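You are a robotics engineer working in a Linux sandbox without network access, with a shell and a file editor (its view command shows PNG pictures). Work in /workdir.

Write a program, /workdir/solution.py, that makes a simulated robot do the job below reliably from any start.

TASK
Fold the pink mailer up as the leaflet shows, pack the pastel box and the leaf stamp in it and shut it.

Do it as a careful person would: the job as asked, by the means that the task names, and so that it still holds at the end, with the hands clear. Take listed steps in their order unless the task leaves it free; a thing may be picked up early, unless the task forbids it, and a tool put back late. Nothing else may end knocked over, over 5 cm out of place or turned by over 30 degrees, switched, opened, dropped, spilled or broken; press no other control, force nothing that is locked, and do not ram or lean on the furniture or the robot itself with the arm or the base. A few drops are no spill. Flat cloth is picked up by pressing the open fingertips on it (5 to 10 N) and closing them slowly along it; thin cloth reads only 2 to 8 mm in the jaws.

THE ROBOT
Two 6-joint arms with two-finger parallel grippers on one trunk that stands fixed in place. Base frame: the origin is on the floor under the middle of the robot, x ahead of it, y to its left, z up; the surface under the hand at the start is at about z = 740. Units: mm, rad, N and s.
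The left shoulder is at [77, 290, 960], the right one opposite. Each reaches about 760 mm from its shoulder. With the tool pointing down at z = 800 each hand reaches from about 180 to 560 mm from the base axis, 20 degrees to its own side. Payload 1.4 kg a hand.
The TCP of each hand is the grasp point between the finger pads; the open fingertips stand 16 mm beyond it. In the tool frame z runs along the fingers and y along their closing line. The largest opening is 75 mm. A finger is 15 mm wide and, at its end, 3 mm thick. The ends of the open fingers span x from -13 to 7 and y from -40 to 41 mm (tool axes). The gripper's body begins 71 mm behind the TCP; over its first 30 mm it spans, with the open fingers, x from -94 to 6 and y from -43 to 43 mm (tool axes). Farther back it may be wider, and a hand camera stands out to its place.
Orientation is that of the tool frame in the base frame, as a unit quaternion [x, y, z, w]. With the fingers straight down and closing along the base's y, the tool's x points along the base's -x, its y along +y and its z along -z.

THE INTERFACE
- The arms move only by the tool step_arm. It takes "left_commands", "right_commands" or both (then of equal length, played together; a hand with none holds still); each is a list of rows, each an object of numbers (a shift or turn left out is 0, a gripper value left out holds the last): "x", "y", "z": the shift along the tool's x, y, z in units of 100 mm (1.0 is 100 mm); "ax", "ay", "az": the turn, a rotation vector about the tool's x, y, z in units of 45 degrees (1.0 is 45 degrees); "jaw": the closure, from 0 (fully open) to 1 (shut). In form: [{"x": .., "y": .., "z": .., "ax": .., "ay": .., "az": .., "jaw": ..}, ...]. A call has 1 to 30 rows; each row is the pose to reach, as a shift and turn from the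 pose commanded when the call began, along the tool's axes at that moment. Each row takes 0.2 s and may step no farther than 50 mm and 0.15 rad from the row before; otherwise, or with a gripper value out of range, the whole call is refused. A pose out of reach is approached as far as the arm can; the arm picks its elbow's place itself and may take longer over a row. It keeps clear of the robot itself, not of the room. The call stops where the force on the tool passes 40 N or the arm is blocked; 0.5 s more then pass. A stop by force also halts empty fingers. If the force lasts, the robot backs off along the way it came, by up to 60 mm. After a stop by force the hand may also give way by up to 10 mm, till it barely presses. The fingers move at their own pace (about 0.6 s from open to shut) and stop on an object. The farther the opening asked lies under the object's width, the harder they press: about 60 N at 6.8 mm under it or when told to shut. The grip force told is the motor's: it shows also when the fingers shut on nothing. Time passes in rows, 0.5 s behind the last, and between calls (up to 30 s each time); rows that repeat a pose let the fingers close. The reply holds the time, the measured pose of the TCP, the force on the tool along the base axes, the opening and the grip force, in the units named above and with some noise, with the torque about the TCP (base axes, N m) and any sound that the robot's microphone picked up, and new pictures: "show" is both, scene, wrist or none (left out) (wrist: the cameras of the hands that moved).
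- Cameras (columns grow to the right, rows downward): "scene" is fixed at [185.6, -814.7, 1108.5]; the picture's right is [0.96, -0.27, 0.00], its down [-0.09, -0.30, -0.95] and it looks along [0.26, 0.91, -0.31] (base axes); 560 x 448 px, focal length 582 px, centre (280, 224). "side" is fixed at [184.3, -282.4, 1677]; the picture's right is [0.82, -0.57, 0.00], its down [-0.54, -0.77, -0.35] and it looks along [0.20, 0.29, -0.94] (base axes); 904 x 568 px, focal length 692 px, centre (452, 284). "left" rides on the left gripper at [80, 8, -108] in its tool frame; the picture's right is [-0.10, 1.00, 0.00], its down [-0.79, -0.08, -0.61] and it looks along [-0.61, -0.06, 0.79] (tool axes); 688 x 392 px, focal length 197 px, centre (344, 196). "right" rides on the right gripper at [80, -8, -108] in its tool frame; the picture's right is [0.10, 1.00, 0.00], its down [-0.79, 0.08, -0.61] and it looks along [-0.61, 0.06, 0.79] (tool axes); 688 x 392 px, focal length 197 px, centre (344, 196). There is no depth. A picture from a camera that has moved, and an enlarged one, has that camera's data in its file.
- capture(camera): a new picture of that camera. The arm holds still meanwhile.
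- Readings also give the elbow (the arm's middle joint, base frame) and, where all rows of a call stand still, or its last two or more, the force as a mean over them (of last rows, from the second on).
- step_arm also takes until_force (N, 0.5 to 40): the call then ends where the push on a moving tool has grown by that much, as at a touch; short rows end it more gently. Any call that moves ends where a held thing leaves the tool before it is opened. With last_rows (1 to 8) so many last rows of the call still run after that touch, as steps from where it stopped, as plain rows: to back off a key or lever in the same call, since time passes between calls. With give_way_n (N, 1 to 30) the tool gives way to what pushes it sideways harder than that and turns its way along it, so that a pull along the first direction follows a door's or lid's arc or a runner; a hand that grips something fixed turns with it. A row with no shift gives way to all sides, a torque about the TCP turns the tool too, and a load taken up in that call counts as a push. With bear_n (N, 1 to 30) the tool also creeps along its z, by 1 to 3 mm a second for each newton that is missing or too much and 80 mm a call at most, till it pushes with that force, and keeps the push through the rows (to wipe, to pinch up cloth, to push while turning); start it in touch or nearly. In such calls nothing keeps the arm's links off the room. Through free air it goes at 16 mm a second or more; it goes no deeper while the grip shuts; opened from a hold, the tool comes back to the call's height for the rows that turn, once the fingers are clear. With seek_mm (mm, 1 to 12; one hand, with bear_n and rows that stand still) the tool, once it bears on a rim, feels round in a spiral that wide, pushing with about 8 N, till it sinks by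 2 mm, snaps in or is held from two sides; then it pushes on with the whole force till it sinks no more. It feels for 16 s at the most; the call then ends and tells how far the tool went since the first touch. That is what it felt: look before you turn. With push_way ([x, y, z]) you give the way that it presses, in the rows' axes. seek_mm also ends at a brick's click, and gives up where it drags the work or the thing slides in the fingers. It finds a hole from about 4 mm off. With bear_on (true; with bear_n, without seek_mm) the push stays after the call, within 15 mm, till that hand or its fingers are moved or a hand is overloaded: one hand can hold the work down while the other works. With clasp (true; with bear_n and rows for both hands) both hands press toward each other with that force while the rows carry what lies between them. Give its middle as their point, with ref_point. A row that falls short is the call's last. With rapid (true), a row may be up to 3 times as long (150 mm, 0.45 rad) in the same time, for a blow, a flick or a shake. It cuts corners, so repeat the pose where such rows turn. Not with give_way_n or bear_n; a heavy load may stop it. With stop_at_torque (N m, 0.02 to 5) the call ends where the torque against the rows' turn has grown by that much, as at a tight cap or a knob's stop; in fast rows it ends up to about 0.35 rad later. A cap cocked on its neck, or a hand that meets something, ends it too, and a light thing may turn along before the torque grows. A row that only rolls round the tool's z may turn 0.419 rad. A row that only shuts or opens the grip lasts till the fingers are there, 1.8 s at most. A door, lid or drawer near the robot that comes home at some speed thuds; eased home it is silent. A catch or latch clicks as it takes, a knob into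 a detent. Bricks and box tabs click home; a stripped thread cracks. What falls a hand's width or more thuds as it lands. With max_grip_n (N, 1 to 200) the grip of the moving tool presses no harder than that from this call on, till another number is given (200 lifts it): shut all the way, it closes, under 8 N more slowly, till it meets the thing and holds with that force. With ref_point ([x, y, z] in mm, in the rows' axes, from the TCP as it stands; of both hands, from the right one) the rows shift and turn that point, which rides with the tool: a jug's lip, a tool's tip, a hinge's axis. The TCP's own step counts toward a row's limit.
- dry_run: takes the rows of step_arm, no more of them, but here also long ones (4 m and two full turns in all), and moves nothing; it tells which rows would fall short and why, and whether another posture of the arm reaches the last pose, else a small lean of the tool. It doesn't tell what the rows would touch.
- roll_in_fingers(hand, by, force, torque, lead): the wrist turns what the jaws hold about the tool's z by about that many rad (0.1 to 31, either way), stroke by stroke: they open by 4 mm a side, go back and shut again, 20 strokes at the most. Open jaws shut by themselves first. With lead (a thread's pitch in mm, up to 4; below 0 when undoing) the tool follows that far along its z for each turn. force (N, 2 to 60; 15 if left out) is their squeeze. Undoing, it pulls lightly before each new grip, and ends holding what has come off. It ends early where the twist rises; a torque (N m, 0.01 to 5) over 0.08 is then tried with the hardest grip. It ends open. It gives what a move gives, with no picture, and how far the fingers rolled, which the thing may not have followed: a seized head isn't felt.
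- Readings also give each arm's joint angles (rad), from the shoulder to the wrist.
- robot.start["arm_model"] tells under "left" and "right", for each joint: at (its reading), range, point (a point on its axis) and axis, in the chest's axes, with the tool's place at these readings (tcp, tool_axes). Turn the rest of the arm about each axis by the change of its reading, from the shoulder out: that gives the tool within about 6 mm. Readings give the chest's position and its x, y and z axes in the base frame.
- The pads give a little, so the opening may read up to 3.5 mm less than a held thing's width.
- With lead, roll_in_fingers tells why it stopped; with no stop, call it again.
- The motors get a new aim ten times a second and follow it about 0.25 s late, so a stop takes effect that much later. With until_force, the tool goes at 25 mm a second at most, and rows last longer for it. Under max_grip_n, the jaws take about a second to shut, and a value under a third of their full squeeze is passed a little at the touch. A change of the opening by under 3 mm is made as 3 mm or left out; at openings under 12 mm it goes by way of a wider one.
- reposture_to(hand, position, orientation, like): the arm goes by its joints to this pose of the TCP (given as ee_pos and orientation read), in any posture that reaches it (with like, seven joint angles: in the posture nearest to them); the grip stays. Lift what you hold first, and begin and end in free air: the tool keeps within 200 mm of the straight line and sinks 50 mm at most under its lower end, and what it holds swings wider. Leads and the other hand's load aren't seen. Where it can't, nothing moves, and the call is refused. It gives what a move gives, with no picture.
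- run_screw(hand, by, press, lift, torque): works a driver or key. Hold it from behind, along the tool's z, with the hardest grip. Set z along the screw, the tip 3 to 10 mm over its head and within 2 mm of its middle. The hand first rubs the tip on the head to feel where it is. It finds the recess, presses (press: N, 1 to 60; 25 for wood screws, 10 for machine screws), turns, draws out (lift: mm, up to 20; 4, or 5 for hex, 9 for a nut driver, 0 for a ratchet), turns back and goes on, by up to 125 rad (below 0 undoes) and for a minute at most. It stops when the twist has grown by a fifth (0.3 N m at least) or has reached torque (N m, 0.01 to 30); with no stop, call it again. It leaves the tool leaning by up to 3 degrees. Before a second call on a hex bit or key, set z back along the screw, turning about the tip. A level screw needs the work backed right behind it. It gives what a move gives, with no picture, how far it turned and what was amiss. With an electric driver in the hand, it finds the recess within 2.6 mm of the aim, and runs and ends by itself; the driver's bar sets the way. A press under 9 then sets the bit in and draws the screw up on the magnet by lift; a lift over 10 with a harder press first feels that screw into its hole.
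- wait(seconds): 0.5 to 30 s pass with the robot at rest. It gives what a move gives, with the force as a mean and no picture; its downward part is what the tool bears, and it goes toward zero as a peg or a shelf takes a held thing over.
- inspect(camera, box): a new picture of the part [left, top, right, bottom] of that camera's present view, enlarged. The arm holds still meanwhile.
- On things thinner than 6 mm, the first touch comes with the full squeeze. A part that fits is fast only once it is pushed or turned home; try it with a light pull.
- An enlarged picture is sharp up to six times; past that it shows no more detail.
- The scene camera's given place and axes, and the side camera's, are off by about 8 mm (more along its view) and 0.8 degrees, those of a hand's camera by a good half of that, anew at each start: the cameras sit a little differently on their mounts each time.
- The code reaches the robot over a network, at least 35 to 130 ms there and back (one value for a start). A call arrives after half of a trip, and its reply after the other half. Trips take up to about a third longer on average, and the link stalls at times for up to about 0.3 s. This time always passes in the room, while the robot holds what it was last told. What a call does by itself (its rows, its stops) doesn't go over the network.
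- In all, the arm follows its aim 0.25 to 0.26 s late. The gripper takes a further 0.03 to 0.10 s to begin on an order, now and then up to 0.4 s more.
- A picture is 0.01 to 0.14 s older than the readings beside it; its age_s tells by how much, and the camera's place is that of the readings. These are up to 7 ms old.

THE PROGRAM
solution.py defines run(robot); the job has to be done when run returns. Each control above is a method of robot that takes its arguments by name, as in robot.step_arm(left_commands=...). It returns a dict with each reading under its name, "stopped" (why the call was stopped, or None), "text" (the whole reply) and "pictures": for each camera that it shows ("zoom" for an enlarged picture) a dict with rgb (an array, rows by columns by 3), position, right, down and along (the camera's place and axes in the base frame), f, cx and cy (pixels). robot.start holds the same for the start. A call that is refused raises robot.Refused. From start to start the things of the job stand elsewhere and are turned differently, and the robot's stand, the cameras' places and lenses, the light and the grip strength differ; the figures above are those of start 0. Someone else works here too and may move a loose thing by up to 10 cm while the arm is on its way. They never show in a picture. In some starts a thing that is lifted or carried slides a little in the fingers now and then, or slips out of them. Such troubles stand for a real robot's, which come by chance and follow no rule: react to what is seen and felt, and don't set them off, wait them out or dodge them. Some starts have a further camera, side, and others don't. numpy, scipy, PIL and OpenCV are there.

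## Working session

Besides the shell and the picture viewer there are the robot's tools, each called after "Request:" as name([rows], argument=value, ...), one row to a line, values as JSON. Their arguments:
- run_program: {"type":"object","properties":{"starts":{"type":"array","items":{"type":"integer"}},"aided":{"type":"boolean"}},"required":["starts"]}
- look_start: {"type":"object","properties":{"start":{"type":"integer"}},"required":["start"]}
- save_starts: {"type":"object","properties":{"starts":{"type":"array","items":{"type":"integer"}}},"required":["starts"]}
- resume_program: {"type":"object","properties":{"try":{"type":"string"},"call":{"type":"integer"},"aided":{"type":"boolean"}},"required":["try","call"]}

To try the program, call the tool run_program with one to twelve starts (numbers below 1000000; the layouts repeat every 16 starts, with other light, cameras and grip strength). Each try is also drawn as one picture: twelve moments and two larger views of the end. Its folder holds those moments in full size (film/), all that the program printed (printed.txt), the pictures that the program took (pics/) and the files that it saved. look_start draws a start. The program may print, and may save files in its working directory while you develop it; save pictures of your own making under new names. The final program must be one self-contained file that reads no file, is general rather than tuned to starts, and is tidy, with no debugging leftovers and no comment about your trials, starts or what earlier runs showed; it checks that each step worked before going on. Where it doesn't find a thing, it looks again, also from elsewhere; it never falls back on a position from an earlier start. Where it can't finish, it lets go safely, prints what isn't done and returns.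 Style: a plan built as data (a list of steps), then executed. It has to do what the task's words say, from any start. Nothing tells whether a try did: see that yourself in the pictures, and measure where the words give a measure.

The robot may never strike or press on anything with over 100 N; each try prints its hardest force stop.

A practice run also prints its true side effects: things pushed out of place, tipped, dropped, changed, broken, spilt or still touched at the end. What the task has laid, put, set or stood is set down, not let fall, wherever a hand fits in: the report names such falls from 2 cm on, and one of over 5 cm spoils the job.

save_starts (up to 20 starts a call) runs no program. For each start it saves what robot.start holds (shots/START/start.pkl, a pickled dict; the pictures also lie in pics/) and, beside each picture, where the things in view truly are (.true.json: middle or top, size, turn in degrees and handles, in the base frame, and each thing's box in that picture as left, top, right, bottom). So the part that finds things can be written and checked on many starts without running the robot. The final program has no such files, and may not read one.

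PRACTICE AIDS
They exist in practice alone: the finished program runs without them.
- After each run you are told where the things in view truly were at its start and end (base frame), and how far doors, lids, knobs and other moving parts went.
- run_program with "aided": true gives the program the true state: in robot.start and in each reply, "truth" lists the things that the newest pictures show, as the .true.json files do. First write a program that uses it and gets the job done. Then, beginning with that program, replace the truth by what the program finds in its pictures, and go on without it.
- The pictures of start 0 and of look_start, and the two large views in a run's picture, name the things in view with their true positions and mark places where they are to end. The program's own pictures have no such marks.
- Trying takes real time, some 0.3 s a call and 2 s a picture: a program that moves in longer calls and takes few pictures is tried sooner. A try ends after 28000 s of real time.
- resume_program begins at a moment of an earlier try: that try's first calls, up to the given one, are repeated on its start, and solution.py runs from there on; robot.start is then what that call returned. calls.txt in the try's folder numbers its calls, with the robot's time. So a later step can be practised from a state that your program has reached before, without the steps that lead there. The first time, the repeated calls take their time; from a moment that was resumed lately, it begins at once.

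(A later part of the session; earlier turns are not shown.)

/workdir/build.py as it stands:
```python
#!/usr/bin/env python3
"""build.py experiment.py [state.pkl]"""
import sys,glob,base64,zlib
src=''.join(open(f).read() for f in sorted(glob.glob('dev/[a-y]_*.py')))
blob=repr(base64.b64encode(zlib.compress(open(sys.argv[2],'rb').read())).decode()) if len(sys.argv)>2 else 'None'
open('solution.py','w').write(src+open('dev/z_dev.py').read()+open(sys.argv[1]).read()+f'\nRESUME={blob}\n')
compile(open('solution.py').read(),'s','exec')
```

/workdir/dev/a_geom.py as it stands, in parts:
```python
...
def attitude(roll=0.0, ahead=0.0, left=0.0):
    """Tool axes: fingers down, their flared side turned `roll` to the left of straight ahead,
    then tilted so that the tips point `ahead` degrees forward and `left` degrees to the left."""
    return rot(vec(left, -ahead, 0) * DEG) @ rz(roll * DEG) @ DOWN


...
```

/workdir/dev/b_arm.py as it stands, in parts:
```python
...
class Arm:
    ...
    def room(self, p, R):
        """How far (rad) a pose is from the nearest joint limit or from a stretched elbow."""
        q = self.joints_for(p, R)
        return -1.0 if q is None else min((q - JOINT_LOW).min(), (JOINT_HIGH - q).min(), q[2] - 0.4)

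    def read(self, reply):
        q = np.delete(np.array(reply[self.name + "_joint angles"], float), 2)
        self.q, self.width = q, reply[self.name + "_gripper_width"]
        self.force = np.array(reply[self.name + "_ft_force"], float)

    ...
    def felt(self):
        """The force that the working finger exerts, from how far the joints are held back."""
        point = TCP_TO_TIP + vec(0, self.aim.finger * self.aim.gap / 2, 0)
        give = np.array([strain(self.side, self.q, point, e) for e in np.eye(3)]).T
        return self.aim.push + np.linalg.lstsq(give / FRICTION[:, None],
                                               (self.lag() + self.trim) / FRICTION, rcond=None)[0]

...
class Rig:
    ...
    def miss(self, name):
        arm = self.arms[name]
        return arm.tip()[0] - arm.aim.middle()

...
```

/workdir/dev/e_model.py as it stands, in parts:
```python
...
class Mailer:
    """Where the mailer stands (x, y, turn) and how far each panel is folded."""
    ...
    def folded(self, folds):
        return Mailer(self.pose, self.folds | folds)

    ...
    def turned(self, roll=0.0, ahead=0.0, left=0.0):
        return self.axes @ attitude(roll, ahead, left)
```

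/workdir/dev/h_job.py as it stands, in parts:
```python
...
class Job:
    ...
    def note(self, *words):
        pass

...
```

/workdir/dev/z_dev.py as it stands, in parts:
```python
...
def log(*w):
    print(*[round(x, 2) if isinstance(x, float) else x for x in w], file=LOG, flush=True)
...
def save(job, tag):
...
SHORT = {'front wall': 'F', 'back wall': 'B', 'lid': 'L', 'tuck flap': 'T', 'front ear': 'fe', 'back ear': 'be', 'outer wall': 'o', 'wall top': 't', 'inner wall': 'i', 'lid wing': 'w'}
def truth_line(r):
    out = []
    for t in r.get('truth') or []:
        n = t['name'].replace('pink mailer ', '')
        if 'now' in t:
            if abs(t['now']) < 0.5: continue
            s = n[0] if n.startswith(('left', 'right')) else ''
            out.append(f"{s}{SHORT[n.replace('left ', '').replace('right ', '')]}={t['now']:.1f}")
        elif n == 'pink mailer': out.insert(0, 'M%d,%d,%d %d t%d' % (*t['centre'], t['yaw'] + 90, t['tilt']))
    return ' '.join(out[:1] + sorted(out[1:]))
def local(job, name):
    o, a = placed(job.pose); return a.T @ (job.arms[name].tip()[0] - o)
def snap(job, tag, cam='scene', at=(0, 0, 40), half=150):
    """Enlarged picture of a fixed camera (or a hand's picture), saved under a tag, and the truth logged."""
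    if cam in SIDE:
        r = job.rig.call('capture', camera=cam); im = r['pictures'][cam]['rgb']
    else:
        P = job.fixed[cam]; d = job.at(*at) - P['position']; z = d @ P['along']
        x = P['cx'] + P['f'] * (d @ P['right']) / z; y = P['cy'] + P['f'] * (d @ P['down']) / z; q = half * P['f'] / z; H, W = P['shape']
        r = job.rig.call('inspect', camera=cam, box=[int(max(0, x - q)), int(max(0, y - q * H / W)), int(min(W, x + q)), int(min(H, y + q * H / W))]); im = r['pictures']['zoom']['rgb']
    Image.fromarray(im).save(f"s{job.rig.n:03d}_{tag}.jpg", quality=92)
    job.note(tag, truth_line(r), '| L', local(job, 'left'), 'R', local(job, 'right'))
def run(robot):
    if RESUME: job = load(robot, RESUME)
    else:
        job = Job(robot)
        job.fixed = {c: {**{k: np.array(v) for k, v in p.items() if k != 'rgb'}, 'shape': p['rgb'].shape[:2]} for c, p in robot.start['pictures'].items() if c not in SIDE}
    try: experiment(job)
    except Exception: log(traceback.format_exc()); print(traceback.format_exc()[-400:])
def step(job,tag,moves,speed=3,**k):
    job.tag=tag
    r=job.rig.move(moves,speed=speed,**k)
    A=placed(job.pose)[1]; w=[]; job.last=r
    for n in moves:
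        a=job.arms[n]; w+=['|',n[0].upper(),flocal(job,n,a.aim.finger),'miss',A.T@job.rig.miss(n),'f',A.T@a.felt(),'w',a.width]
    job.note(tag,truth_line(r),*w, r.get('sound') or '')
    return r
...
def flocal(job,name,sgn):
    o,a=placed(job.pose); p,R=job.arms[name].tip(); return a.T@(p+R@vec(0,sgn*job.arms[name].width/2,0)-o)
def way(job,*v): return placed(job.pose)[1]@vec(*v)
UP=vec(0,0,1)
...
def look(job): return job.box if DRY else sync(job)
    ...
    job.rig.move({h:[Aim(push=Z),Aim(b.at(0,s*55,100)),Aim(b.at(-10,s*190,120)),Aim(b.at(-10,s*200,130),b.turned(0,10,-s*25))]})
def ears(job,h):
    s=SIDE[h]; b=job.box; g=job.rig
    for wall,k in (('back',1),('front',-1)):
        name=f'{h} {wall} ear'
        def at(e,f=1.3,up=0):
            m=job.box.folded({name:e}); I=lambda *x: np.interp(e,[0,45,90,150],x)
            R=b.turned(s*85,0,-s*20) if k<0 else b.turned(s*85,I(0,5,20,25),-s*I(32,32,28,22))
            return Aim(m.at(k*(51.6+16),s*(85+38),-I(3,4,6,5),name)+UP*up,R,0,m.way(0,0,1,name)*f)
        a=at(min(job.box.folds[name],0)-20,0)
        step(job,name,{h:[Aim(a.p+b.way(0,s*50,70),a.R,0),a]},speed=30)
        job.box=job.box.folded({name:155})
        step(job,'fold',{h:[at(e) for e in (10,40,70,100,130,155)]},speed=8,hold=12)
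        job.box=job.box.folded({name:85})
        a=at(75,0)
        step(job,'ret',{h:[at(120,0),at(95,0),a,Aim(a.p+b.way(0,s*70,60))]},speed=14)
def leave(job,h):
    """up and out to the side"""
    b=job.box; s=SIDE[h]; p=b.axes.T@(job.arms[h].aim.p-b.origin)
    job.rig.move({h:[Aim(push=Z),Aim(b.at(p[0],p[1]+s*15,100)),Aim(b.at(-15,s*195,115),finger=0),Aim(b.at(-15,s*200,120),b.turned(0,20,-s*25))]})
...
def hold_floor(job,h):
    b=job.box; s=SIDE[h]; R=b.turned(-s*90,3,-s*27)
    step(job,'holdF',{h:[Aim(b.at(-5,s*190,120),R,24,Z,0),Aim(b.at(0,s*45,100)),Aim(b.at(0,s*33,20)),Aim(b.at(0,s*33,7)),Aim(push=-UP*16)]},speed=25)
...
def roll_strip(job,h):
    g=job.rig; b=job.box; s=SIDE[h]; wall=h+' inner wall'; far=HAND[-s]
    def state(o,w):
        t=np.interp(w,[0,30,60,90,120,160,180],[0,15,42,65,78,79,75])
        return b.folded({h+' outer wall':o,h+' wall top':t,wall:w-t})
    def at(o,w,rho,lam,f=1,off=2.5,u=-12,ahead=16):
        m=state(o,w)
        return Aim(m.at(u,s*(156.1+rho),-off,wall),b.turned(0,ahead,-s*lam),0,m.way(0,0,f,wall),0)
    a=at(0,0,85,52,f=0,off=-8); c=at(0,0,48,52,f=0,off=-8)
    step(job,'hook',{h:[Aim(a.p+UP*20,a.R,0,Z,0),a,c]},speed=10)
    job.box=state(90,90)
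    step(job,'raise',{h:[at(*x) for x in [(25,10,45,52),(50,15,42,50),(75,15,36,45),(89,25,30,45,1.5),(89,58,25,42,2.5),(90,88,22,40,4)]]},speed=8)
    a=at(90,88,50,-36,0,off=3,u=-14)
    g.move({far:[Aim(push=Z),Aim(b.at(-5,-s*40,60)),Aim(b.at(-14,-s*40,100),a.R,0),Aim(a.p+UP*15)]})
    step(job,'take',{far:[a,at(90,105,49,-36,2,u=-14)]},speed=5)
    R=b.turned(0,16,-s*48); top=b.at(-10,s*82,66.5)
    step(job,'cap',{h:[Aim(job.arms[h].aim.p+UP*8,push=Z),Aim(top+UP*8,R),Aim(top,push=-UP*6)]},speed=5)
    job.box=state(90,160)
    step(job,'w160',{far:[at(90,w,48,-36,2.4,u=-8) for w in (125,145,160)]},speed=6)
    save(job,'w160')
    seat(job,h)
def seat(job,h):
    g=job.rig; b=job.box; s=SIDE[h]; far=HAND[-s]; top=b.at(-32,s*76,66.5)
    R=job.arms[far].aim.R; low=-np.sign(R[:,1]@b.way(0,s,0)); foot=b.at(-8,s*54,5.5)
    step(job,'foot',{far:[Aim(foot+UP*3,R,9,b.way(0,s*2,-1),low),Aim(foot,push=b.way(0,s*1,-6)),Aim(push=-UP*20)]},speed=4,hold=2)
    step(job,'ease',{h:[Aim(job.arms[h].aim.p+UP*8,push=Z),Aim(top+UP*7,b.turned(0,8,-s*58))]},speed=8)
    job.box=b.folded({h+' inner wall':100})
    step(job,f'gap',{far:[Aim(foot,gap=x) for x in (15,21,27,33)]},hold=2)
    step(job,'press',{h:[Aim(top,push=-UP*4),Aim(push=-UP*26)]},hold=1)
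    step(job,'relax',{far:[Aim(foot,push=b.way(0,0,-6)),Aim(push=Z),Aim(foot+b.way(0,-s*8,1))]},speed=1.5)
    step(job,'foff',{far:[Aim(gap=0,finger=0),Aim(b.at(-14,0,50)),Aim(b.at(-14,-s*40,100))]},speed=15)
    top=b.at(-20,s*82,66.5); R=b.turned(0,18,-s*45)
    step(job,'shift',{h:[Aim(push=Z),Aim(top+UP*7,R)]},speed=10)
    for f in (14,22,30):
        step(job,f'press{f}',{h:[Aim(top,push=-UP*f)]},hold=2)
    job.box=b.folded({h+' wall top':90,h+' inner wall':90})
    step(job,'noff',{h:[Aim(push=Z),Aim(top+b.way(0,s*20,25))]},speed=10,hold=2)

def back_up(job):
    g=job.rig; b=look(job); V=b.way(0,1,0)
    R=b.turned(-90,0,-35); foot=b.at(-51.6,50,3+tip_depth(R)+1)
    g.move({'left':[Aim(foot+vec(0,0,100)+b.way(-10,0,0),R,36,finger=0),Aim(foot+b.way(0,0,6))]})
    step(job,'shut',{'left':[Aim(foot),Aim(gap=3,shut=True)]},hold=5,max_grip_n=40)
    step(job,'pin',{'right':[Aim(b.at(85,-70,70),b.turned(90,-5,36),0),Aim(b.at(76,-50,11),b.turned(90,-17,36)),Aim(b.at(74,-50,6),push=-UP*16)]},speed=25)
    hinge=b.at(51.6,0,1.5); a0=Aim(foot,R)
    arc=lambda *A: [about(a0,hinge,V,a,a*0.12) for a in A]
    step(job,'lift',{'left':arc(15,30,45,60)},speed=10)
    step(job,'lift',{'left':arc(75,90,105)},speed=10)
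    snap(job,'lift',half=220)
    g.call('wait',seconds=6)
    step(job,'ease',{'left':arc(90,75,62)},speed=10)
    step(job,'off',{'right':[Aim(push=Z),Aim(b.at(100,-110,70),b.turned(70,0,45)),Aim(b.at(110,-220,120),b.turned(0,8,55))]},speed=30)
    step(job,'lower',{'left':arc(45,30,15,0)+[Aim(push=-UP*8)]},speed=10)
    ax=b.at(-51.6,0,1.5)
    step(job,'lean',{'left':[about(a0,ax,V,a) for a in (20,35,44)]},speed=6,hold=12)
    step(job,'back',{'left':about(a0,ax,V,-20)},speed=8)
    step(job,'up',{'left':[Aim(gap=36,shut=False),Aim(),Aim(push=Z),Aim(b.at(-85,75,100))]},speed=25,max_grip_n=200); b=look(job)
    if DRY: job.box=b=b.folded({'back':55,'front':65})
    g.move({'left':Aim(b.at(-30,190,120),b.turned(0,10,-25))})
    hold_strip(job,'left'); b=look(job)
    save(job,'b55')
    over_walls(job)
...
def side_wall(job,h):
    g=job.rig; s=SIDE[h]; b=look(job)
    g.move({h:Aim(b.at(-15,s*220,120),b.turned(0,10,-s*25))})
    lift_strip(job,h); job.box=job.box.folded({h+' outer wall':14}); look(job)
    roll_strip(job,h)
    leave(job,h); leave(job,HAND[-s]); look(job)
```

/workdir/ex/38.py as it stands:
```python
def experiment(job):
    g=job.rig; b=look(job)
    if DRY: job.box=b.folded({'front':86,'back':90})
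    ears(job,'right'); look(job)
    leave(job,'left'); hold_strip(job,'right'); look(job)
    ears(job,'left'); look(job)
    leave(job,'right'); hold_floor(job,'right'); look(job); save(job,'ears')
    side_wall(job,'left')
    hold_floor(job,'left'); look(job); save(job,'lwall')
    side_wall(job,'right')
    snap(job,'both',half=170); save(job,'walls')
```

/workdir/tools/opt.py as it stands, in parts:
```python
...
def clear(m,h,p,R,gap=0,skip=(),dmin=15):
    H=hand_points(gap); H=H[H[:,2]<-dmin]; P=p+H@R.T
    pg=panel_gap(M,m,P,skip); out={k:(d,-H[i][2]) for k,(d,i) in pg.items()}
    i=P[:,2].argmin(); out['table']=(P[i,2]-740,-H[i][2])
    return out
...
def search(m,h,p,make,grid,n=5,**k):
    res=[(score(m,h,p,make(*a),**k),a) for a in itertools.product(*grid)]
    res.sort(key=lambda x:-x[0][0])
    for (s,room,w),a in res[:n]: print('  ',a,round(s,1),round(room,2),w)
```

```bash
cd /workdir && sed -i 's/off=2.5,u=-12,ahead=16)/off=2.5,u=-16,ahead=20)/; s/R=b.turned(0,16,-s\*48); top=b.at(-10,s\*82,66.5)/R=b.turned(0,20,-s*48); top=b.at(-14,s*82,66.5)/; s/b.turned(0,8,-s\*58)/b.turned(0,11,-s*58)/' dev/z_dev.py && ./build.py ex/38.py runs/055_start3/st_fb_156.pkl && python3 tools/dry.py | sed -n '6,18p'
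```

```text
173 fold: room 0.04 l6 hands 105 beam 133 table 32 l:lfront ear=-1@d36
178 holdF: room 0.69 r6 hands 128 beam 97 table 27 rW:tuck=5
190 raise: room 0.63 l5 hands 49 beam 87 table 22 l:lwing=1@d66
191 raise: room 0.85 r3 hands 28 beam 88 table 27 r:lid=-1@d87 r:tuck=-1@d78
192 take: room 0.92 r3 hands 23 beam 87 table 69 r:lid=-1@d87
193 cap: room 0.73 l3 hands 28 beam 87 table 75 l:lwing=2@d60 r:lid=-1@d87 r:linner wall=3@d21
194 w160: room 0.93 r3 hands 31 beam 88 table 34 r:lid=-1@d102
195 foot: room 0.99 r3 hands 32 beam 93 table 19 r:lid=-1@d84
196 ease: room 0.67 l5 hands 31 beam 89 table 79 l:lwing=3@d66
197 gap: room 1.0 r3 hands 9 beam 91 table 19 r:lid=-1@d72
198 press: room 0.67 l5 hands 7 beam 89 table 72 l:lwing=3@d66
199 relax: room 0.99 r3 hands 7 beam 91 table 19 r:lid=-1@d72
200 foff: room 0.83 r3 hands 30 beam 86 table 29 r:tuck=2@d60
```

Request:
resume_program(try="055_start3", call=156, aided=true)

```text
start 3: the program ran to its end; ended at 732 s after 41 calls; force stops 0; side effects: none; picture: runs/056_start3/film.png
truly, at the start (base frame, mm): pink mailer middle [375.0, -65.0, 741.0], turned -95.0 degrees; pastel box middle [371.0, 290.0, 749.0], turned -29.0 degrees; pink mailer inside top [379.0, -66.0, 743.0], turned -95.0 degrees; leaf stamp middle [412.0, -328.0, 749.0], turned -77.0 degrees; pink mailer right wall top middle [363.0, -218.0, 741.0], turned to -0.0 degrees (shut 90.0, open 0.0); pink mailer right outer wall middle [365.0, -184.0, 741.0], turned to -0.0 degrees (shut 90.0, open 0.0); pink mailer right inner wall middle [360.0, -251.0, 741.0], turned to -0.0 degrees (shut 90.0, open 0.0); pink mailer right front ear middle [286.0, -166.0, 741.0], turned to -0.0 degrees (shut 90.0, open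 0.0); pink mailer left front ear middle [303.0, 48.0, 741.0], turned to -0.0 degrees (shut 90.0, open 0.0); pink mailer left inner wall middle [389.0, 120.0, 741.0], turned to -0.0 degrees (shut 90.0, open 0.0); pink mailer left wall top middle [387.0, 87.0, 741.0], turned to -0.0 degrees (shut 90.0, open 0.0); pink mailer left outer wall middle [384.0, 53.0, 741.0], turned to -0.0 degrees (shut 90.0, open 0.0); pink mailer right back ear middle [447.0, -179.0, 741.0], turned to 0.0 degrees (shut 90.0, open 0.0); pink mailer front wall middle [293.0, -59.0, 741.0], turned to 0.0 degrees (shut 90.0, open 0.0); pink mailer left back ear middle [463.0, 35.0, 741.0], turned to 0.0 degrees (shut 90.0, open 0.0); pink mailer back wall middle [457.0, -72.0, 741.0], turned to -0.0 degrees (shut 90.0, open 0.0)
truly, at the end (base frame, mm): pink mailer middle [414.0, -24.0, 741.0], turned -94.0 degrees; pastel box middle [371.0, 289.0, 749.0], turned -30.0 degrees; pink mailer inside top [418.0, -25.0, 743.0], turned -94.0 degrees; leaf stamp middle [412.0, -328.0, 749.0], turned -77.0 degrees; pink mailer left front ear middle [368.0, 87.0, 770.0], turned to 5.1 degrees (shut 90.0, open 0.0); pink mailer left back ear middle [456.0, 58.0, 774.0], turned to 88.2 degrees (shut 90.0, open 0.0); pink mailer left outer wall middle [424.0, 94.0, 742.0], turned to 0.1 degrees (shut 90.0, open 0.0); pink mailer front wall middle [358.0, -20.0, 771.0], turned to 79.7 degrees (shut 90.0, open 0.0); pink mailer left wall top middle [426.0, 128.0, 743.0], turned to 23.2 degrees (shut 90.0, open 0.0); pink mailer back wall middle [471.0, -29.0, 772.0], turned to 79.2 degrees (shut 90.0, open 0.0); pink mailer left lid wing middle [493.0, 69.0, 851.0], turned to 0.4 degrees (shut 90.0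, open 0.0); pink mailer left inner wall middle [429.0, 158.0, 756.0], turned to -0.7 degrees (shut 90.0, open 0.0); pink mailer lid middle [486.0, -30.0, 851.0], turned to 0.8 degrees (shut 90.0, open 0.0); pink mailer right back ear middle [442.0, -113.0, 774.0], turned to 86.8 degrees (shut 90.0, open 0.0); pink mailer right front ear middle [352.0, -127.0, 771.0], turned to 7.9 degrees (shut 90.0, open 0.0); pink mailer tuck flap middle [498.0, -31.0, 926.0], turned to 1.3 degrees (shut 90.0, open 0.0)
truly, parts that move: pink mailer right wall top turns from 90 (shut) to 0 (open) degrees: -0 at the start, -0 to 3.4 on the way, 0.7 at the end; pink mailer right outer wall turns from 90 (shut) to 0 (open) degrees: -0 at the start, -4.9 to 2.7 on the way, 0.2 at the end; pink mailer right inner wall turns from 90 (shut) to 0 (open) degrees: -0 at the start, -0 to 1.3 on the way, 1.1 at the end; pink mailer right front ear turns from 90 (shut) to 0 (open) degrees: -0 at the start, -19 to 21.7 on the way, 7.9 at the end; pink mailer left front ear turns from 90 (shut) to 0 (open) degrees: -0 at the start, -19 to 10.5 on the way, 5.1 at the end; pink mailer left inner wall turns from 90 (shut) to 0 (open) degrees: -0 at the start, -1.3 to 13.2 on the way, -0.7 at the end; pink mailer left wall top turns from 90 (shut) to 0 (open) degrees: -0 at the start, -0 to 23.2 on the way, 23.2 at the end; pink mailer left outer wall turns from 90 (shut) to 0 (open) degrees: -0 at the start, -2.2 to 3.4 on the way, 0.1 at the end
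n self.play({n: r + r[-1:] * hold for n, r in rows.items()}, **options)
           ~~~~~~~~~^^^^^^^^^^^^^^^^^^^^^^^^^^^^^^^^^^^^^^^^^^^^^^^^^^^^^^^^^^^^
  File "solution.py", line 321, in play
    raise Trouble(reply["stopped"] or "a pose is out of reach")
<run_path>.Trouble: stopped in row 8 (right hand): the arm was blocked (hand on something outside); the commanded pose is now the measured one
```

```bash
cd /workdir && ./lg 200
```

```text
[159] right back ear M393,-27 -1 B=84.5 lbe=-22.3 lfe=-6.7 rbe=-20.6 | R [81.9 -109.7 14.5] miss [0.1 0.3 -0.5] f [-0.6 -0.3 0.1] w 0.0 
[161] fold M393,-27 -1 B=79.1 F=85.7 lbe=-22.3 lfe=-6.7 rbe=156.2 rfe=-6.7 | R [34.7 -53. 21.7] miss [3.5 0.3 2.4] f [0.5 0.3 0.3] w 0.0 
[162] ret M393,-27 -1 lbe=-22.3 lfe=-6.7 rbe=87.0 rfe=-6.7 | R [18.4 -171.8 80.5] miss [0.2 -0.4 -0. ] f [-0.1 -0.2 0.6] w 0.0 
[163] right front ear M393,-27 -1 F=85.7 lbe=-22.3 lfe=-6.7 rbe=87.0 rfe=-6.7 | R [-74.8 -116.8 15.9] miss [-1. 0.1 0. ] f [0.1 0.2 -0.7] w 0.0 
[164] fold M394,-26 -1 t1 F=106.7 lbe=-22.3 lfe=-6.7 rbe=86.9 rfe=21.7 ro=-4.9 rt=3.4 | R [-52.8 -89. 7.3] miss [-21.9 -35.7 -11.7] f [0.9 11.5 -9.3] w 0.0 
[165] ret M399,-28 1 lbe=-22.3 lfe=-6.7 rbe=86.9 rfe=8.5 | R [-17.8 -170. 80.9] miss [0.2 1.5 0.9] f [-0.1 -0.3 -0.1] w 0.0 
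[168] holdS M399,-28 1 B=79.1 F=85.8 lfe=-6.7 rbe=86.9 rfe=8.5 | R [-7.8 -143.7 1.7] miss [-2.8 -2.7 -4.3] f [-0.4 -0.2 -20.2] w 67.5 
[169] left back ear M399,-28 1 B=79.2 lbe=-16.7 rbe=86.9 rfe=8.5 | L [84. 110.1 11.5] miss [1. -0. -0.2] f [0.1 -0. 0.3] w 0.0 
[171] fold M399,-28 1 B=79.1 F=85.8 lbe=158.3 lfe=-6.7 rbe=86.9 rfe=8.5 | L [35.5 52.5 21.9] miss [2.5 -0.8 0.5] f [1.3 -0.7 -0.1] w 0.0 
[172] ret M399,-28 1 lbe=88.3 lfe=-6.7 rbe=86.9 rfe=8.5 | L [20. 171. 83.9] miss [-0.3 -0.5 0.1] f [-0.2 0.3 0.2] w 0.0 
[173] left front ear M399,-28 1 F=85.8 lbe=88.3 lfe=-6.7 rbe=86.9 rfe=8.5 | L [-74.5 117.1 15.9] miss [-0.7 0.1 -0. ] f [0.3 -0.5 -0.8] w 0.0 
[174] fold M401,-28 0 B=79.1 F=110.8 lbe=88.3 lfe=10.5 lo=-2.2 rbe=86.9 rfe=7.9 rt=2.7 | L [-50.8 62.3 12.2] miss [-19.9 9. -6.9] f [1.3 -2.1 -0.3] w 0.0 
[175] ret M414,-25 -4 lbe=88.3 lfe=4.8 rbe=86.9 rfe=7.9 | L [-17. 167.4 83.5] miss [1. -4. 3.5] f [0.1 0.6 -0.8] w 0.0 
[178] holdF M414,-25 -4 B=79.2 F=85.8 lfe=4.8 rbe=86.9 rfe=7.9 | R [-4.9 -36.5 4.2] miss [-4.9 -3.5 -2.8] f [0. 0. -14.7] w 23.7 
[181] down M414,-25 -4 B=79.2 F=85.8 lfe=4.8 rbe=86.9 rfe=7.9 | L [-29.4 225.9 0.7] miss [-5.3 0.1 -1.7] f [0.4 0. -3. ] w 60.2 
[182] edge M414,-25 -4 B=79.2 F=85.8 lbe=88.2 lfe=4.8 rbe=86.9 rfe=7.9 | L [-28.7 214.7 0.6] miss [-4.8 -1.3 -1.3] f [0.5 -3.7 -2.4] w 60.5 
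[183] a5 M414,-25 -4 B=79.2 F=85.7 lbe=88.2 lfe=4.8 li=4.0 lo=3.1 lt=4.4 rbe=86.9 rfe=7.9 | L [-27.9 214. 14.6] miss [-3.7 -1.3 0.6] f [0.8 -4. -0.5] w 60.5 
[184] a15 M414,-25 -4 B=79.2 F=82.9 lbe=88.2 lfe=5.0 li=13.2 lo=3.4 lt=14.5 rbe=86.9 rfe=7.9 | L [-27.9 206.5 34.9] miss [-3.9 -4.5 -0.8] f [0.5 -3.3 0.6] w 60.2 
[185] a28 M414,-25 -4 B=79.2 F=81.4 lbe=88.2 lfe=5.1 lt=8.0 rbe=86.9 rfe=7.9 | L [-21.5 184.3 62.2] miss [2.1 -15.5 0.8] f [-0.3 -1.1 1.4] w 60.2 
[186] a42 M414,-25 -4 B=79.2 F=81.4 lbe=88.2 lfe=5.1 lt=8.0 rbe=86.9 rfe=7.9 | L [-22.7 166.1 85.5] miss [0.9 -15.6 -0.9] f [-0.3 -0.4 0.6] w 60.2 
[188] off M414,-25 -4 B=79.2 F=81.4 lfe=5.1 lt=8.0 rbe=86.9 rfe=7.9 | L [-23.6 225.5 43.1] miss [0.4 -4.5 2.2] f [0.2 0.7 -0.3] w 60.2 
[189] hook M414,-25 -4 B=79.2 F=81.4 lfe=5.1 lt=9.7 rbe=86.9 rfe=7.9 | L [-15.1 210.4 7. ] miss [0.9 6.3 -1. ] f [0.6 -3.2 -1.8] w 0.0 
[190] raise M414,-25 -4 B=79.2 F=79.7 lbe=88.2 lfe=5.1 lt=23.2 rbe=86.9 rfe=7.9 | L [-26.6 68.7 52.3] miss [-10.6 8.4 -18. ] f [-0.2 0.5 0.6] w 0.0 
[192] take M414,-25 -4 B=79.2 F=79.7 lbe=88.2 lfe=5.1 lt=23.2 rbe=86.9 rfe=7.9 | R [-20.1 28.6 47. ] miss [-6.1 -4.9 -8.8] f [-0.1 -0.2 0.4] w 0.0 
[193] cap M414,-25 -4 B=79.2 F=79.7 lbe=88.2 lfe=5.1 lt=23.2 rbe=86.9 rfe=7.9 | L [-29.5 91.4 42. ] miss [-15.5 9.4 -24.5] f [0.3 0.4 -1. ] w 0.0 
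[194] w160 M414,-25 -4 B=79.2 F=79.7 lbe=88.2 lfe=5.1 lt=23.2 rbe=86.9 rfe=7.9 | R [-9.2 69.1 25.3] miss [-1.2 7.6 5.2] f [0.1 0.5 -0.7] w 0.0 
[195] foot M414,-25 -4 B=79.2 F=79.7 lbe=88.2 lfe=5.1 lt=23.2 rbe=86.8 rfe=7.9 | R [-17.6 54.5 0.5] miss [-9.6 0.3 -5.1] f [0.2 -1.9 -18.3] w 8.6 
[196] ease M414,-25 -4 B=79.2 F=79.7 lbe=88.2 lfe=5.1 lt=23.2 rbe=86.8 rfe=7.9 | L [-31.6 76.4 72.8] miss [0.4 0.4 -0.7] f [-0.2 0. 0. ] w 0.0 
[197] TEXT stops so far: 1 / stopped in row 8 (right hand): the arm was blocked (hand on something outside); the commanded pose is now the measured one
Traceback (most recent call last):
 File "solution.py", line 822, in run
 try: experiment(job)
 ~~~~~~~~~~^^^^^
 File "solution.py", line 1055, in experiment
 side_wall(job,'left')
 ~~~~~~~~~^^^^^^^^^^^^
 File "solution.py", line 1046, in side_wall
 roll_strip(job,h)
 ~~~~~~~~~~^^^^^^^
 File "solution.py", line 969, in roll_strip
 seat(job,h)
 ~~~~^^^^^^^
 File "solution.py", line 976, in seat
 step(job,f'gap',{far:[Aim(foot,gap=x) for x in (15,21,27,33)]},hold=2)
 ~~~~^^^^^^^^^^^^^^^^^^^^^^^^^^^^^^^^^^^^^^^^^^^^^^^^^^^^^^^^^^^^^^^^^^
 File "solution.py", line 826, in step
 r=job.rig.move(moves,speed=speed,**k)
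 File "solution.py", line 294, in move
 return self.play({n: r + r[-1:] * hold for n, r in rows.items()}, **options)
 ~~~~~~~~~^^^^^^^^^^^^^^^^^^^^^^^^^^^^^^^^^^^^^^^^^^^^^^^^^^^^^^^^^^^^
 File "solution.py", line 321, in play
 raise Trouble(reply["stopped"] or "a pose is out of reach")
<run_path>.Trouble: stopped in row 8 (right hand): the arm was blocked (hand on something outside); the commanded pose is now the measured one

runs/056_start3
```

```bash
cd /workdir && cat > /tmp/t.py <<'E'
import sys; sys.path.append('/workdir/tools'); from opt import *
for wall,k in (('back',1),('front',-1)):
  for e in (-15,20,55,90,125,155):
    name=f'right {wall} ear'
    m=Mailer((390,-15,0),{'front':85,'back':85,name:e,**({'right back ear':88} if k<0 else {})}); print(wall,e)
    search(m,'right',m.at(k*(51.6+13),-(85+38),-4,name),lambda ro,ah,l:attitude(ro,ah,l),[range(-90,91,45),range(-30,41,10),range(-10,51,10)],n=4,dmin=20)
E
python3 /tmp/t.py
```

```text
back -15
   (90, 40, 40) 14.3 0.54 ('right back ear', 5, 21)
   (-45, 40, 40) 12.9 0.68 ('right back ear', 5, 21)
   (90, 40, 30) 12.6 0.58 ('right back ear', 4, 21)
   (45, -20, 50) 11.8 0.18 ('right back ear', 4, 21)
back 20
   (45, -20, 50) 25.0 0.31 ('right wing', 25, 87)
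   (-90, -30, 20) 17.6 0.1 ('right wing', 18, 87)
   (0, -20, 40) 17.4 0.3 ('right wing', 17, 87)
   (45, -10, 50) 15.5 0.65 ('right wing', 16, 87)
back 55
   (0, 30, 50) 24.6 0.66 ('right back ear', 9, 21)
   (0, 20, 50) 23.5 0.73 ('right back ear', 8, 21)
   (0, 10, 50) 22.8 0.69 ('right wing', 23, 87)
   (0, 0, 50) 19.4 0.66 ('right wing', 19, 87)
back 90
   (-45, 20, 40) 27.7 0.76 ('right wing', 28, 87)
   (-45, 30, 40) 20.7 0.6 ('right front ear', 21, 78)
   (-45, 30, 30) 17.7 0.6 ('right front ear', 18, 87)
   (-45, 20, 30) 17.3 0.77 ('right wing', 17, 87)
back 125
   (90, 10, 50) 12.4 0.79 ('right wing', 12, 87)
   (-90, 10, 30) 11.7 0.14 ('right wing', 12, 87)
   (90, 20, 40) 10.8 0.69 ('right front ear', 11, 87)
   (-45, 20, 40) 10.8 0.78 ('right wing', 11, 87)
back 155
   (90, 20, 30) 14.1 0.86 ('right wing', 14, 87)
   (90, 20, 20) 13.8 0.97 ('right back ear', 5, 21)
   (90, 20, 50) 13.6 0.7 ('right wing', 14, 87)
   (90, 20, 40) 12.1 0.77 ('right wing', 12, 87)
front -15
   (90, 40, -10) 28.3 0.63 ('right front ear', 10, 21)
   (90, 40, 0) 24.9 0.47 ('right front ear', 9, 21)
   (90, 40, 30) 22.6 0.1 ('right front ear', 8, 21)
   (90, 40, 10) 21.4 0.32 ('right front ear', 7, 21)
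front 20
   (-45, 40, 40) 35.4 0.22 ('right front ear', 12, 21)
   (90, 40, 40) 34.6 0.11 ('right front ear', 12, 21)
   (-45, 40, 30) 29.4 0.2 ('right front ear', 10, 21)
   (-45, 30, 40) 29.0 0.34 ('right front ear', 10, 21)
front 55
   (-45, 40, 40) 44.7 0.31 ('right front ear', 16, 21)
   (-45, 30, 40) 40.2 0.42 ('right front ear', 14, 21)
   (-45, 40, 30) 36.0 0.29 ('right front ear', 13, 21)
   (-45, 20, 40) 34.9 0.58 ('right front ear', 12, 21)
front 90
   (-45, 20, 40) 29.5 0.62 ('right front ear', 10, 21)
   (-45, 30, 40) 28.5 0.47 ('right front ear', 10, 21)
   (-45, 40, 40) 26.8 0.34 ('right inner wall', 27, 87)
   (0, 30, 50) 26.5 0.49 ('right inner wall', 27, 87)
front 125
   (-45, 10, 40) 19.0 0.79 ('right back ear', 7, 21)
   (-45, 20, 40) 17.6 0.62 ('right front ear', 6, 21)
   (-90, 0, 30) 15.8 0.17 ('right front ear', 6, 21)
   (45, 20, 50) 15.0 0.58 ('front', 10, 42)
front 155
   (-90, -10, 30) 13.1 0.18 ('right back ear', 12, 54)
   (90, -10, 50) 12.8 0.66 ('right back ear', 12, 54)
   (-90, -10, 20) 11.0 0.12 ('right front ear', 4, 21)
   (90, -10, 40) 9.9 0.82 ('right front ear', 3, 21)
```

```bash
cd /workdir && cat > /tmp/t.py <<'E'
import sys; sys.path.append('/workdir/tools'); from opt import *
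E=[-25,15,55,90,125,155]
T={'back':([0,0,15,45,65,78],[-15,-12,12,20,20,25],[42,42,46,40,32,24]),'front':([60,60,60,60,70,78],[28,26,18,10,0,-8],[15,20,30,33,28,22])}
for h in SIDE:
 s=SIDE[h]
 for wall,k in (('back',1),('front',-1)):
  for e in range(-25,156,20):
    name=f'{h} {wall} ear'; ro,ah,l=[np.interp(e,E,x) for x in T[wall]]
    m=Mailer((390,-15,0),{'front':85,'back':85,name:e,**({h+' back ear':88} if k<0 else {})})
    p,R=m.at(k*(51.6+13),s*(85+38),-5,name),attitude(s*ro,ah,-s*l)
    c=clear(m,h,p,R,dmin=20); print(h[0],wall,e,round(ARM[h].room(p,R),2),[(n.replace(h+' ',''),round(d),int(x)) for n,(d,x) in c.items() if d<12]) if h=='left' else None
E
python3 /tmp/t.py
```

```text
l back -25 0.4 [('back ear', -1, 24)]
l back -5 0.52 [('back ear', 2, 21)]
l back 15 0.63 [('back ear', 4, 21)]
l back 35 0.77 [('back ear', 5, 21)]
l back 55 0.79 [('back ear', 7, 21)]
l back 75 0.86 [('back ear', 10, 21)]
l back 95 0.77 [('back ear', 12, 21)]
l back 115 0.56 []
l back 135 0.36 [('front ear', 11, 87), ('back ear', 12, 21)]
l back 155 0.18 [('back ear', 12, 21)]
l front -25 0.32 [('front ear', 0, 27)]
l front -5 0.35 [('front ear', 3, 21)]
l front 15 0.4 [('front ear', 7, 21)]
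l front 35 0.5 [('front ear', 9, 21)]
l front 55 0.6 [('front ear', 9, 21)]
l front 75 0.63 [('front ear', 9, 21)]
l front 95 0.6 [('front ear', 9, 21)]
l front 115 0.48 [('front ear', 9, 21), ('back ear', 12, 21)]
l front 135 0.37 [('front ear', 5, 21), ('back ear', 9, 42)]
l front 155 0.25 [('front ear', 4, 21), ('back ear', 12, 54)]
```

```bash
cd /workdir && python3 - <<'E'
s=open('dev/z_dev.py').read()
a=s.index('def ears(job,h):'); b=s.index('def leave(job,h):')
s=s[:a]+'''def ears(job,h):
    s=SIDE[h]; g=job.rig
    T={'back':([0,0,15,45,65,78],[-15,-12,12,20,20,25],[42,42,46,40,32,24]),'front':([60,60,60,60,70,78],[28,26,18,10,0,-8],[15,20,30,33,28,22])}
    for wall,k in (('back',1),('front',-1)):
        name=f'{h} {wall} ear'; b=look(job)
        def at(e,f=1.3):
            m=b.folded({name:e}); I=lambda x: np.interp(e,[-25,15,55,90,125,155],x); ro,ah,l=map(I,T[wall])
            return Aim(m.at(k*(51.6+13),s*(85+38),-5,name),b.turned(s*ro,ah,-s*l),0,m.way(0,0,f,name),0)
        a=at(min(b.folds[name],0)-20,0)
        step(job,name,{h:[Aim(a.p+b.way(0,s*60,70),a.R,0),Aim(a.p+b.way(0,s*35,5)),a]},speed=30)
        job.box=b.folded({name:55})
        step(job,'fold',{h:[at(e) for e in (-10,15,35,55)]},speed=8)
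        job.box=b.folded({name:155})
        step(job,'fold',{h:[at(e) for e in (75,90,110,125,140,155)]},speed=8,hold=12)
        job.box=b.folded({name:88})
        a=at(75,0)
        step(job,'ret',{h:[at(125,0),at(100,0),a,Aim(a.p+b.way(0,s*70,60))]},speed=14)
'''+s[b:]
a=s.index('def truth_line(r):'); b=s.index('def local(job')
s=s[:a]+'''SEEN={}
def truth_line(r,full=False):
    out = []
    for t in r.get('truth') or []:
        n = t['name'].replace('pink mailer ', '')
        if 'now' in t:
            k=(n[0] if n.startswith(('left', 'right')) else '')+SHORT[n.replace('left ', '').replace('right ', '')]
            if abs(t['now']-SEEN.get(k,0))>(0.9) or (full and abs(t['now'])>1): out.append(f"{k}={t['now']:.0f}"); SEEN[k]=t['now']
        elif n == 'pink mailer':
            x=vec(*t['centre'][:2],t['yaw']+90,t['tilt'])
            if full or np.abs(x-SEEN.get('M',0)).max()>1.2: out.insert(0, 'M%.0f,%.0f,%.0f t%.0f' % tuple(x)); SEEN['M']=x
    return ' '.join(sorted(out,key=lambda x:(x[0]!='M',x)))
def ints(x): return ','.join(f'{v:.0f}' for v in x).replace('-0','0')
'''+s[b:]
s=s.replace("w+=['|',n[0].upper(),flocal(job,n,a.aim.finger),'miss',A.T@job.rig.miss(n),'f',A.T@a.felt(),'w',a.width]","w+=['|',n[0].upper(),ints(flocal(job,n,a.aim.finger)),'m',ints(A.T@job.rig.miss(n)),'f',ints(A.T@a.felt())]+([f'w{a.width:.1f}'] if a.width>0.5 else [])")
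s=s.replace("job.note(tag, truth_line(r), '| L', local(job, 'left'), 'R', local(job, 'right'))","job.note(tag, truth_line(r,True))")
s=s.replace("except Exception: log(traceback.format_exc()); print(traceback.format_exc()[-400:])","except Trouble as e: log('TROUBLE',getattr(job,'tag',''),e)\n    except Exception: log(traceback.format_exc()[-900:])")
open('dev/z_dev.py','w').write(s)
E
cat > lg <<'E'
#!/bin/bash
d=$(ls -d runs/* | sort | tail -1); cut -c1-${1:-200} $d/log.txt | sed -E 's/\[ +/[/g; s/  +/ /g' ; echo $d
E
./build.py ex/38.py runs/055_start3/st_fb_156.pkl && python3 tools/dry.py | head -8
```

```text
157 right back ear: room 0.04 r4 hands 183 beam 140 table 22 
163 fold: room 0.39 r6 hands 111 beam 114 table 25 rW:right wing=8
168 left back ear: room 0.04 l4 hands 247 beam 121 table 22 
174 fold: room 0.22 l6 hands 111 beam 117 table 25 lW:left wing=8
179 holdF: room 0.69 r6 hands 147 beam 97 table 27 rW:tuck=5
191 raise: room 0.63 l5 hands 49 beam 87 table 22 l:lwing=1@d66
192 raise: room 0.85 r3 hands 28 beam 88 table 27 r:lid=-1@d87 r:tuck=-1@d78
193 take: room 0.92 r3 hands 23 beam 87 table 69 r:lid=-1@d87
```

Request:
resume_program(try="055_start3", call=156, aided=true)

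```text
start 3: the program ran to its end; ended at 817 s after 73 calls; force stops 0; side effects: swap box right inner is still touched; swap box front is still touched; picture: runs/057_start3/film.png
truly, at the start (base frame, mm): pink mailer middle [375.0, -65.0, 741.0], turned -95.0 degrees; pastel box middle [371.0, 290.0, 749.0], turned -29.0 degrees; pink mailer inside top [379.0, -66.0, 743.0], turned -95.0 degrees; leaf stamp middle [412.0, -328.0, 749.0], turned -77.0 degrees; pink mailer right wall top middle [363.0, -218.0, 741.0], turned to -0.0 degrees (shut 90.0, open 0.0); pink mailer right outer wall middle [365.0, -184.0, 741.0], turned to -0.0 degrees (shut 90.0, open 0.0); pink mailer right inner wall middle [360.0, -251.0, 741.0], turned to -0.0 degrees (shut 90.0, open 0.0); pink mailer right front ear middle [286.0, -166.0, 741.0], turned to -0.0 degrees (shut 90.0, open 0.0); pink mailer left front ear middle [303.0, 48.0, 741.0], turned to -0.0 degrees (shut 90.0, open 0.0); pink mailer left inner wall middle [389.0, 120.0, 741.0], turned to -0.0 degrees (shut 90.0, open 0.0); pink mailer left wall top middle [387.0, 87.0, 741.0], turned to -0.0 degrees (shut 90.0, open 0.0); pink mailer left outer wall middle [384.0, 53.0, 741.0], turned to -0.0 degrees (shut 90.0, open 0.0); pink mailer right back ear middle [447.0, -179.0, 741.0], turned to 0.0 degrees (shut 90.0, open 0.0); pink mailer front wall middle [293.0, -59.0, 741.0], turned to 0.0 degrees (shut 90.0, open 0.0); pink mailer left back ear middle [463.0, 35.0, 741.0], turned to 0.0 degrees (shut 90.0, open 0.0); pink mailer back wall middle [457.0, -72.0, 741.0], turned to -0.0 degrees (shut 90.0, open 0.0)
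truly, at the end (base frame, mm): pink mailer middle [397.0, -59.0, 741.0], turned -93.0 degrees; pastel box middle [371.0, 290.0, 749.0], turned -29.0 degrees; leaf stamp middle [412.0, -328.0, 749.0], turned -77.0 degrees; pink mailer right inner wall middle [393.0, -123.0, 798.0], turned to 34.1 degrees (shut 90.0, open 0.0); pink mailer front wall middle [345.0, -56.0, 772.0], turned to 88.6 degrees (shut 90.0, open 0.0); pink mailer right front ear middle [362.0, -143.0, 771.0], turned to 88.4 degrees (shut 90.0, open 0.0); pink mailer right wall top middle [391.0, -155.0, 803.0], turned to 78.3 degrees (shut 90.0, open 0.0); pink mailer right outer wall middle [391.0, -153.0, 772.0], turned to 79.9 degrees (shut 90.0, open 0.0); pink mailer right back ear middle [421.0, -146.0, 771.0], turned to 88.4 degrees (shut 90.0, open 0.0); pink mailer back wall middle [449.0, -62.0, 772.0], turned to 88.4 degrees (shut 90.0, open 0.0); pink mailer left inner wall middle [402.0, 22.0, 773.0], turned to 88.2 degrees (shut 90.0, open 0.0); pink mailer left front ear middle [372.0, 28.0, 771.0], turned to 89.4 degrees (shut 90.0, open 0.0); pink mailer right lid wing middle [446.0, -161.0, 852.0], turned to 0.5 degrees (shut 90.0, open 0.0); pink mailer left outer wall middle [402.0, 29.0, 772.0], turned to 89.5 degrees (shut 90.0, open 0.0); pink mailer left wall top middle [402.0, 26.0, 802.0], turned to 91.1 degrees (shut 90.0, open 0.0); pink mailer lid middle [452.0, -62.0, 852.0], turned to -0.9 degrees (shut 90.0, open 0.0)
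truly, parts that move: pink mailer right wall top turns from 90 (shut) to 0 (open) degrees: -0 at the start, -0 to 98.8 on the way, 78.3 at the end; pink mailer right outer wall turns from 90 (shut) to 0 (open) degrees: -0 at the start, -0.2 to 90.1 on the way, 79.9 at the end; pink mailer right inner wall turns from 90 (shut) to 0 (open) degrees: -0 at the start, -0 to 60.4 on the way, 34.1 at the end; pink mailer right front ear turns from 90 (shut) to 0 (open) degrees: -0 at the start, -6.7 to 153.7 on the way, 88.4 at the end; pink mailer left front ear turns from 90 (shut) to 0 (open) degrees: -0 at the start, -6.7 to 157.8 on the way, 89.4 at the end; pink mailer left inner wall turns from 90 (shut) to 0 (open) degrees: -0 at the start, -0 to 112.7 on the way, 88.2 at the end; pink mailer left wall top turns from 90 (shut) to 0 (open) degrees: -0 at the start, -0 to 91.6 on the way, 91.1 at the end; pink mailer left outer wall turns from 90 (shut) to 0 (open) degrees: -0 at the start, -0.2 to 91.9 on the way, 89.5 at the end
```

```bash
cd /workdir && ./lg 200
```

```text
[159] right back ear M393,-27,-1 t0 B=84 lbe=-22 lfe=-7 lt=2 rbe=-22 | R 86,-109,15 m 3,-1,3 f 0,0,-1 
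[160] fold rbe=53 rfe=-7 | R 26,-112,17 m 1,0,0 f -1,1,0 
[161] fold B=79 F=86 rbe=154 | R 34,-54,18 m 3,0,2 f 0,0,0 
[162] ret rbe=86 | R 18,-170,77 m 0,1,0 f 0,-1,1 
[163] right front ear | R -75,-116,12 m 0,0,-1 f 0,0,0 
[164] fold F=88 rfe=49 | R -30,-111,15 m -4,1,-1 f 2,1,0 
[165] fold F=80 rfe=154 | R -34,-54,16 m -3,-1,-1 f -1,1,0 
[166] ret rfe=86 | R -18,-171,77 m 0,0,0 f 0,-1,1 
[169] holdS rt=1 | R -8,-145,2 m -3,-4,-4 f 0,0,-20 w67.8 
[170] left back ear | L 85,108,9 m 1,-1,1 f 1,0,0 
[171] fold lbe=55 | L 28,111,19 m 1,-1,0 f -1,-1,0 
[172] fold L=1 lbe=157 | L 35,53,21 m 2,0,2 f 1,-1,-1 
[173] ret lbe=88 | L 20,170,81 m 1,-1,0 f 0,1,0 
[174] left front ear | L -77,116,9 m -1,-1,-1 f 0,0,1 
[175] fold F=86 lfe=46 | L -33,113,16 m -6,0,-3 f 1,-1,0 
[176] fold F=79 lfe=158 | L -37,53,18 m -5,0,-1 f 0,0,0 
[177] ret lfe=88 | L -19,170,81 m 1,-1,1 f 0,0,0 
[181] holdF | R -3,-35,4 m -3,-2,-3 f 0,0,-15 w23.7 
[184] down | L -32,228,1 m -7,2,-1 f 1,0,-4 w60.2 
[185] edge | L -31,215,1 m -7,-1,-1 f 1,-4,-4 w60.5 
[186] a5 li=3 lo=4 lt=3 | L -31,214,14 m -7,-1,1 f 1,-4,-1 w60.5 
[187] a15 li=7 lo=10 lt=8 | L -30,209,36 m -6,-3,0 f 1,-4,0 w60.5 
[188] a28 li=12 lo=18 lt=13 | L -31,196,61 m -7,-4,-1 f 1,-3,1 w60.2 
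[189] a42 lo=33 | L -28,176,86 m -4,-6,-1 f 0,-2,0 w60.2 
[191] off li=1 lo=14 lt=1 | L -25,227,42 m -1,-3,1 f 0,0,1 w60.2 
[192] hook | L -18,203,8 m -2,-1,0 f -1,1,0 
[193] raise lbe=99 lfe=99 li=14 lo=92 lt=71 | L -16,61,69 m 0,1,-1 f 0,0,-4 
[195] take T=1 li=27 lt=77 | R -13,33,57 m 1,0,1 f 0,0,-2 
[196] cap lbe=100 lfe=101 | L -17,83,67 m -3,1,1 f 1,-1,-6 
[197] w160 lbe=97 lfe=97 li=86 lt=72 | R -8,58,19 m 0,-3,-1 f 0,4,-2 
[198] foot lbe=95 lfe=95 li=92 lt=70 | R -15,49,1 m -7,-5,-5 f 1,1,-21 w8.6 
[199] ease lbe=89 lfe=89 lo=89 | L -33,74,72 m -1,-2,-2 f 0,1,0 
[200] gap F=80 li=111 lo=90 | R -12,49,2 m -4,-6,-4 f 2,3,-23 w32.0 
[201] press B=81 li=113 lt=67 | L -38,79,57 m -6,3,-9 f 1,0,-24 
[202] relax li=109 lt=70 | R -7,49,8 m 1,3,2 f 0,-1,1 w33.6 
[203] foff B=82 F=82 li=102 lt=78 | R -16,-41,99 m -2,-1,-1 f 0,0,1 
[204] shift li=103 lt=76 | L -22,82,73 m -2,0,0 f 0,0,1 
[205] TEXT heard: click
[205] press14 lbe=91 lfe=91 li=98 lt=81 | L -22,84,65 m -2,2,-2 f 0,0,-13 
[206] press22 F=83 lbe=90 li=91 lt=88 | L -27,86,58 m -7,4,-9 f 0,0,-20 
[207] press30 li=89 lt=90 | L -28,87,56 m -8,5,-11 f 0,1,-28 
[208] noff F=88 lfe=89 li=88 lt=92 | L -20,101,93 m 0,-1,2 f 0,1,0 
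[212] TEXT the left forearm leant on something, up to 6 N
[212] holdF M388,-22,-4 t0 B=87 L=-8 | L 4,32,5 m 4,-1,-2 f -1,1,-14 w25.0 
[215] down | R -29,-227,0 m -4,-1,-1 f 0,0,-3 w60.2 
[216] edge | R -28,-213,1 m -4,3,-1 f 0,3,-3 w60.5 
[217] a5 ri=3 ro=5 rt=3 | R -28,-212,15 m -3,3,1 f 1,4,-1 w60.5 
[218] a15 ri=7 ro=10 rt=8 | R -28,-207,36 m -3,4,1 f 0,3,0 w60.5 
[219] a28 ri=10 ro=20 rt=11 | R -27,-195,61 m -3,5,-1 f 0,3,1 w60.5 
[220] a42 ri=11 ro=34 rt=12 | R -27,-176,86 m -3,7,-1 f 0,2,0 w60.5 
[222] off ri=1 ro=14 rt=1 | R -24,-229,42 m 0,2,1 f 0,0,0 w60.2 
[223] hook | R -17,-203,9 m -1,1,1 f 0,0,0 
[224] raise rbe=89 rfe=89 ri=12 ro=88 rt=77 | R -16,-61,69 m 0,-1,-1 f 0,0,-3 
[226] take B=88 L=-2 ri=10 ro=90 rt=99 | L -16,-32,51 m -2,1,-5 f 0,1,0 
[227] cap | R -17,-84,65 m -3,-2,-1 f 1,2,-8 
[228] w160 M392,-24,-7 t0 L=-3 ri=60 | L -12,-62,20 m -4,0,0 f 1,-2,-1 
[229] TEXT stops so far: 1 / stopped in row 11 (left hand): the arm was blocked (hand on something outside); the commanded pose is now the measured one
TROUBLE foot stopped in row 11 (left hand): the arm was blocked (hand on something outside); the commanded pose is now the measured one
runs/057_start3
```

```bash
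cd /workdir && python3 - <<'E'
s=open('dev/z_dev.py').read()
a=s.index("    top=b.at(-20,s*82,66.5); R=b.turned(0,18,-s*45)\n    step(job,'shift'"); b=s.index('def back_up(job)')
s=s[:a]+'''    job.box=b.folded({h+' wall top':78,h+' inner wall':101})
    step(job,'noff',{h:[Aim(push=Z),Aim(top+b.way(0,s*20,25))]},speed=10,hold=2)
def click(job,h):
    b=look(job); s=SIDE[h]
    top=b.at(-15,s*82,66.5); R=b.turned(0,20,-s*45)
    step(job,'over',{h:[Aim(top+b.way(0,s*30,40),R,0,Z,0),Aim(top+UP*7)]},speed=20)
    for f in (14,22,30):
        step(job,f'press{f}',{h:[Aim(top,push=-UP*f)]},hold=2)
    job.box=b.folded({h+' wall top':90,h+' inner wall':90})
    step(job,'noff',{h:[Aim(push=Z),Aim(top+b.way(0,s*20,25))]},speed=10,hold=2)

'''+s[b:]
s=s.replace("R=b.turned(-s*90,3,-s*27)","R=b.turned(-s*90,8,-s*27)")
open('dev/z_dev.py','w').write(s)
E
cat > ex/39.py <<'E'
def experiment(job):
    g=job.rig; b=look(job)
    side_wall(job,'left')
    hold_floor(job,'left'); look(job); save(job,'lwall')
    side_wall(job,'right'); save(job,'caught')
    click(job,'left'); click(job,'right')
    leave(job,'left'); leave(job,'right')
    snap(job,'both',half=170); save(job,'walls')
E
ls runs/057_start3/*.pkl; ./build.py ex/39.py runs/057_start3/st_ears_181.pkl && python3 tools/dry.py | tail -3
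```

```text
runs/057_start3/st_ears_181.pkl
runs/057_start3/st_lwall_212.pkl
runs/057_start3/st_w160_197.pkl
runs/057_start3/st_w160_228.pkl
229 relax: room 1.15 l3 hands 7 beam 91 table 19 l:lid=4@d66
230 foff: room 0.93 l3 hands 30 beam 88 table 29 
dry ok 246
```

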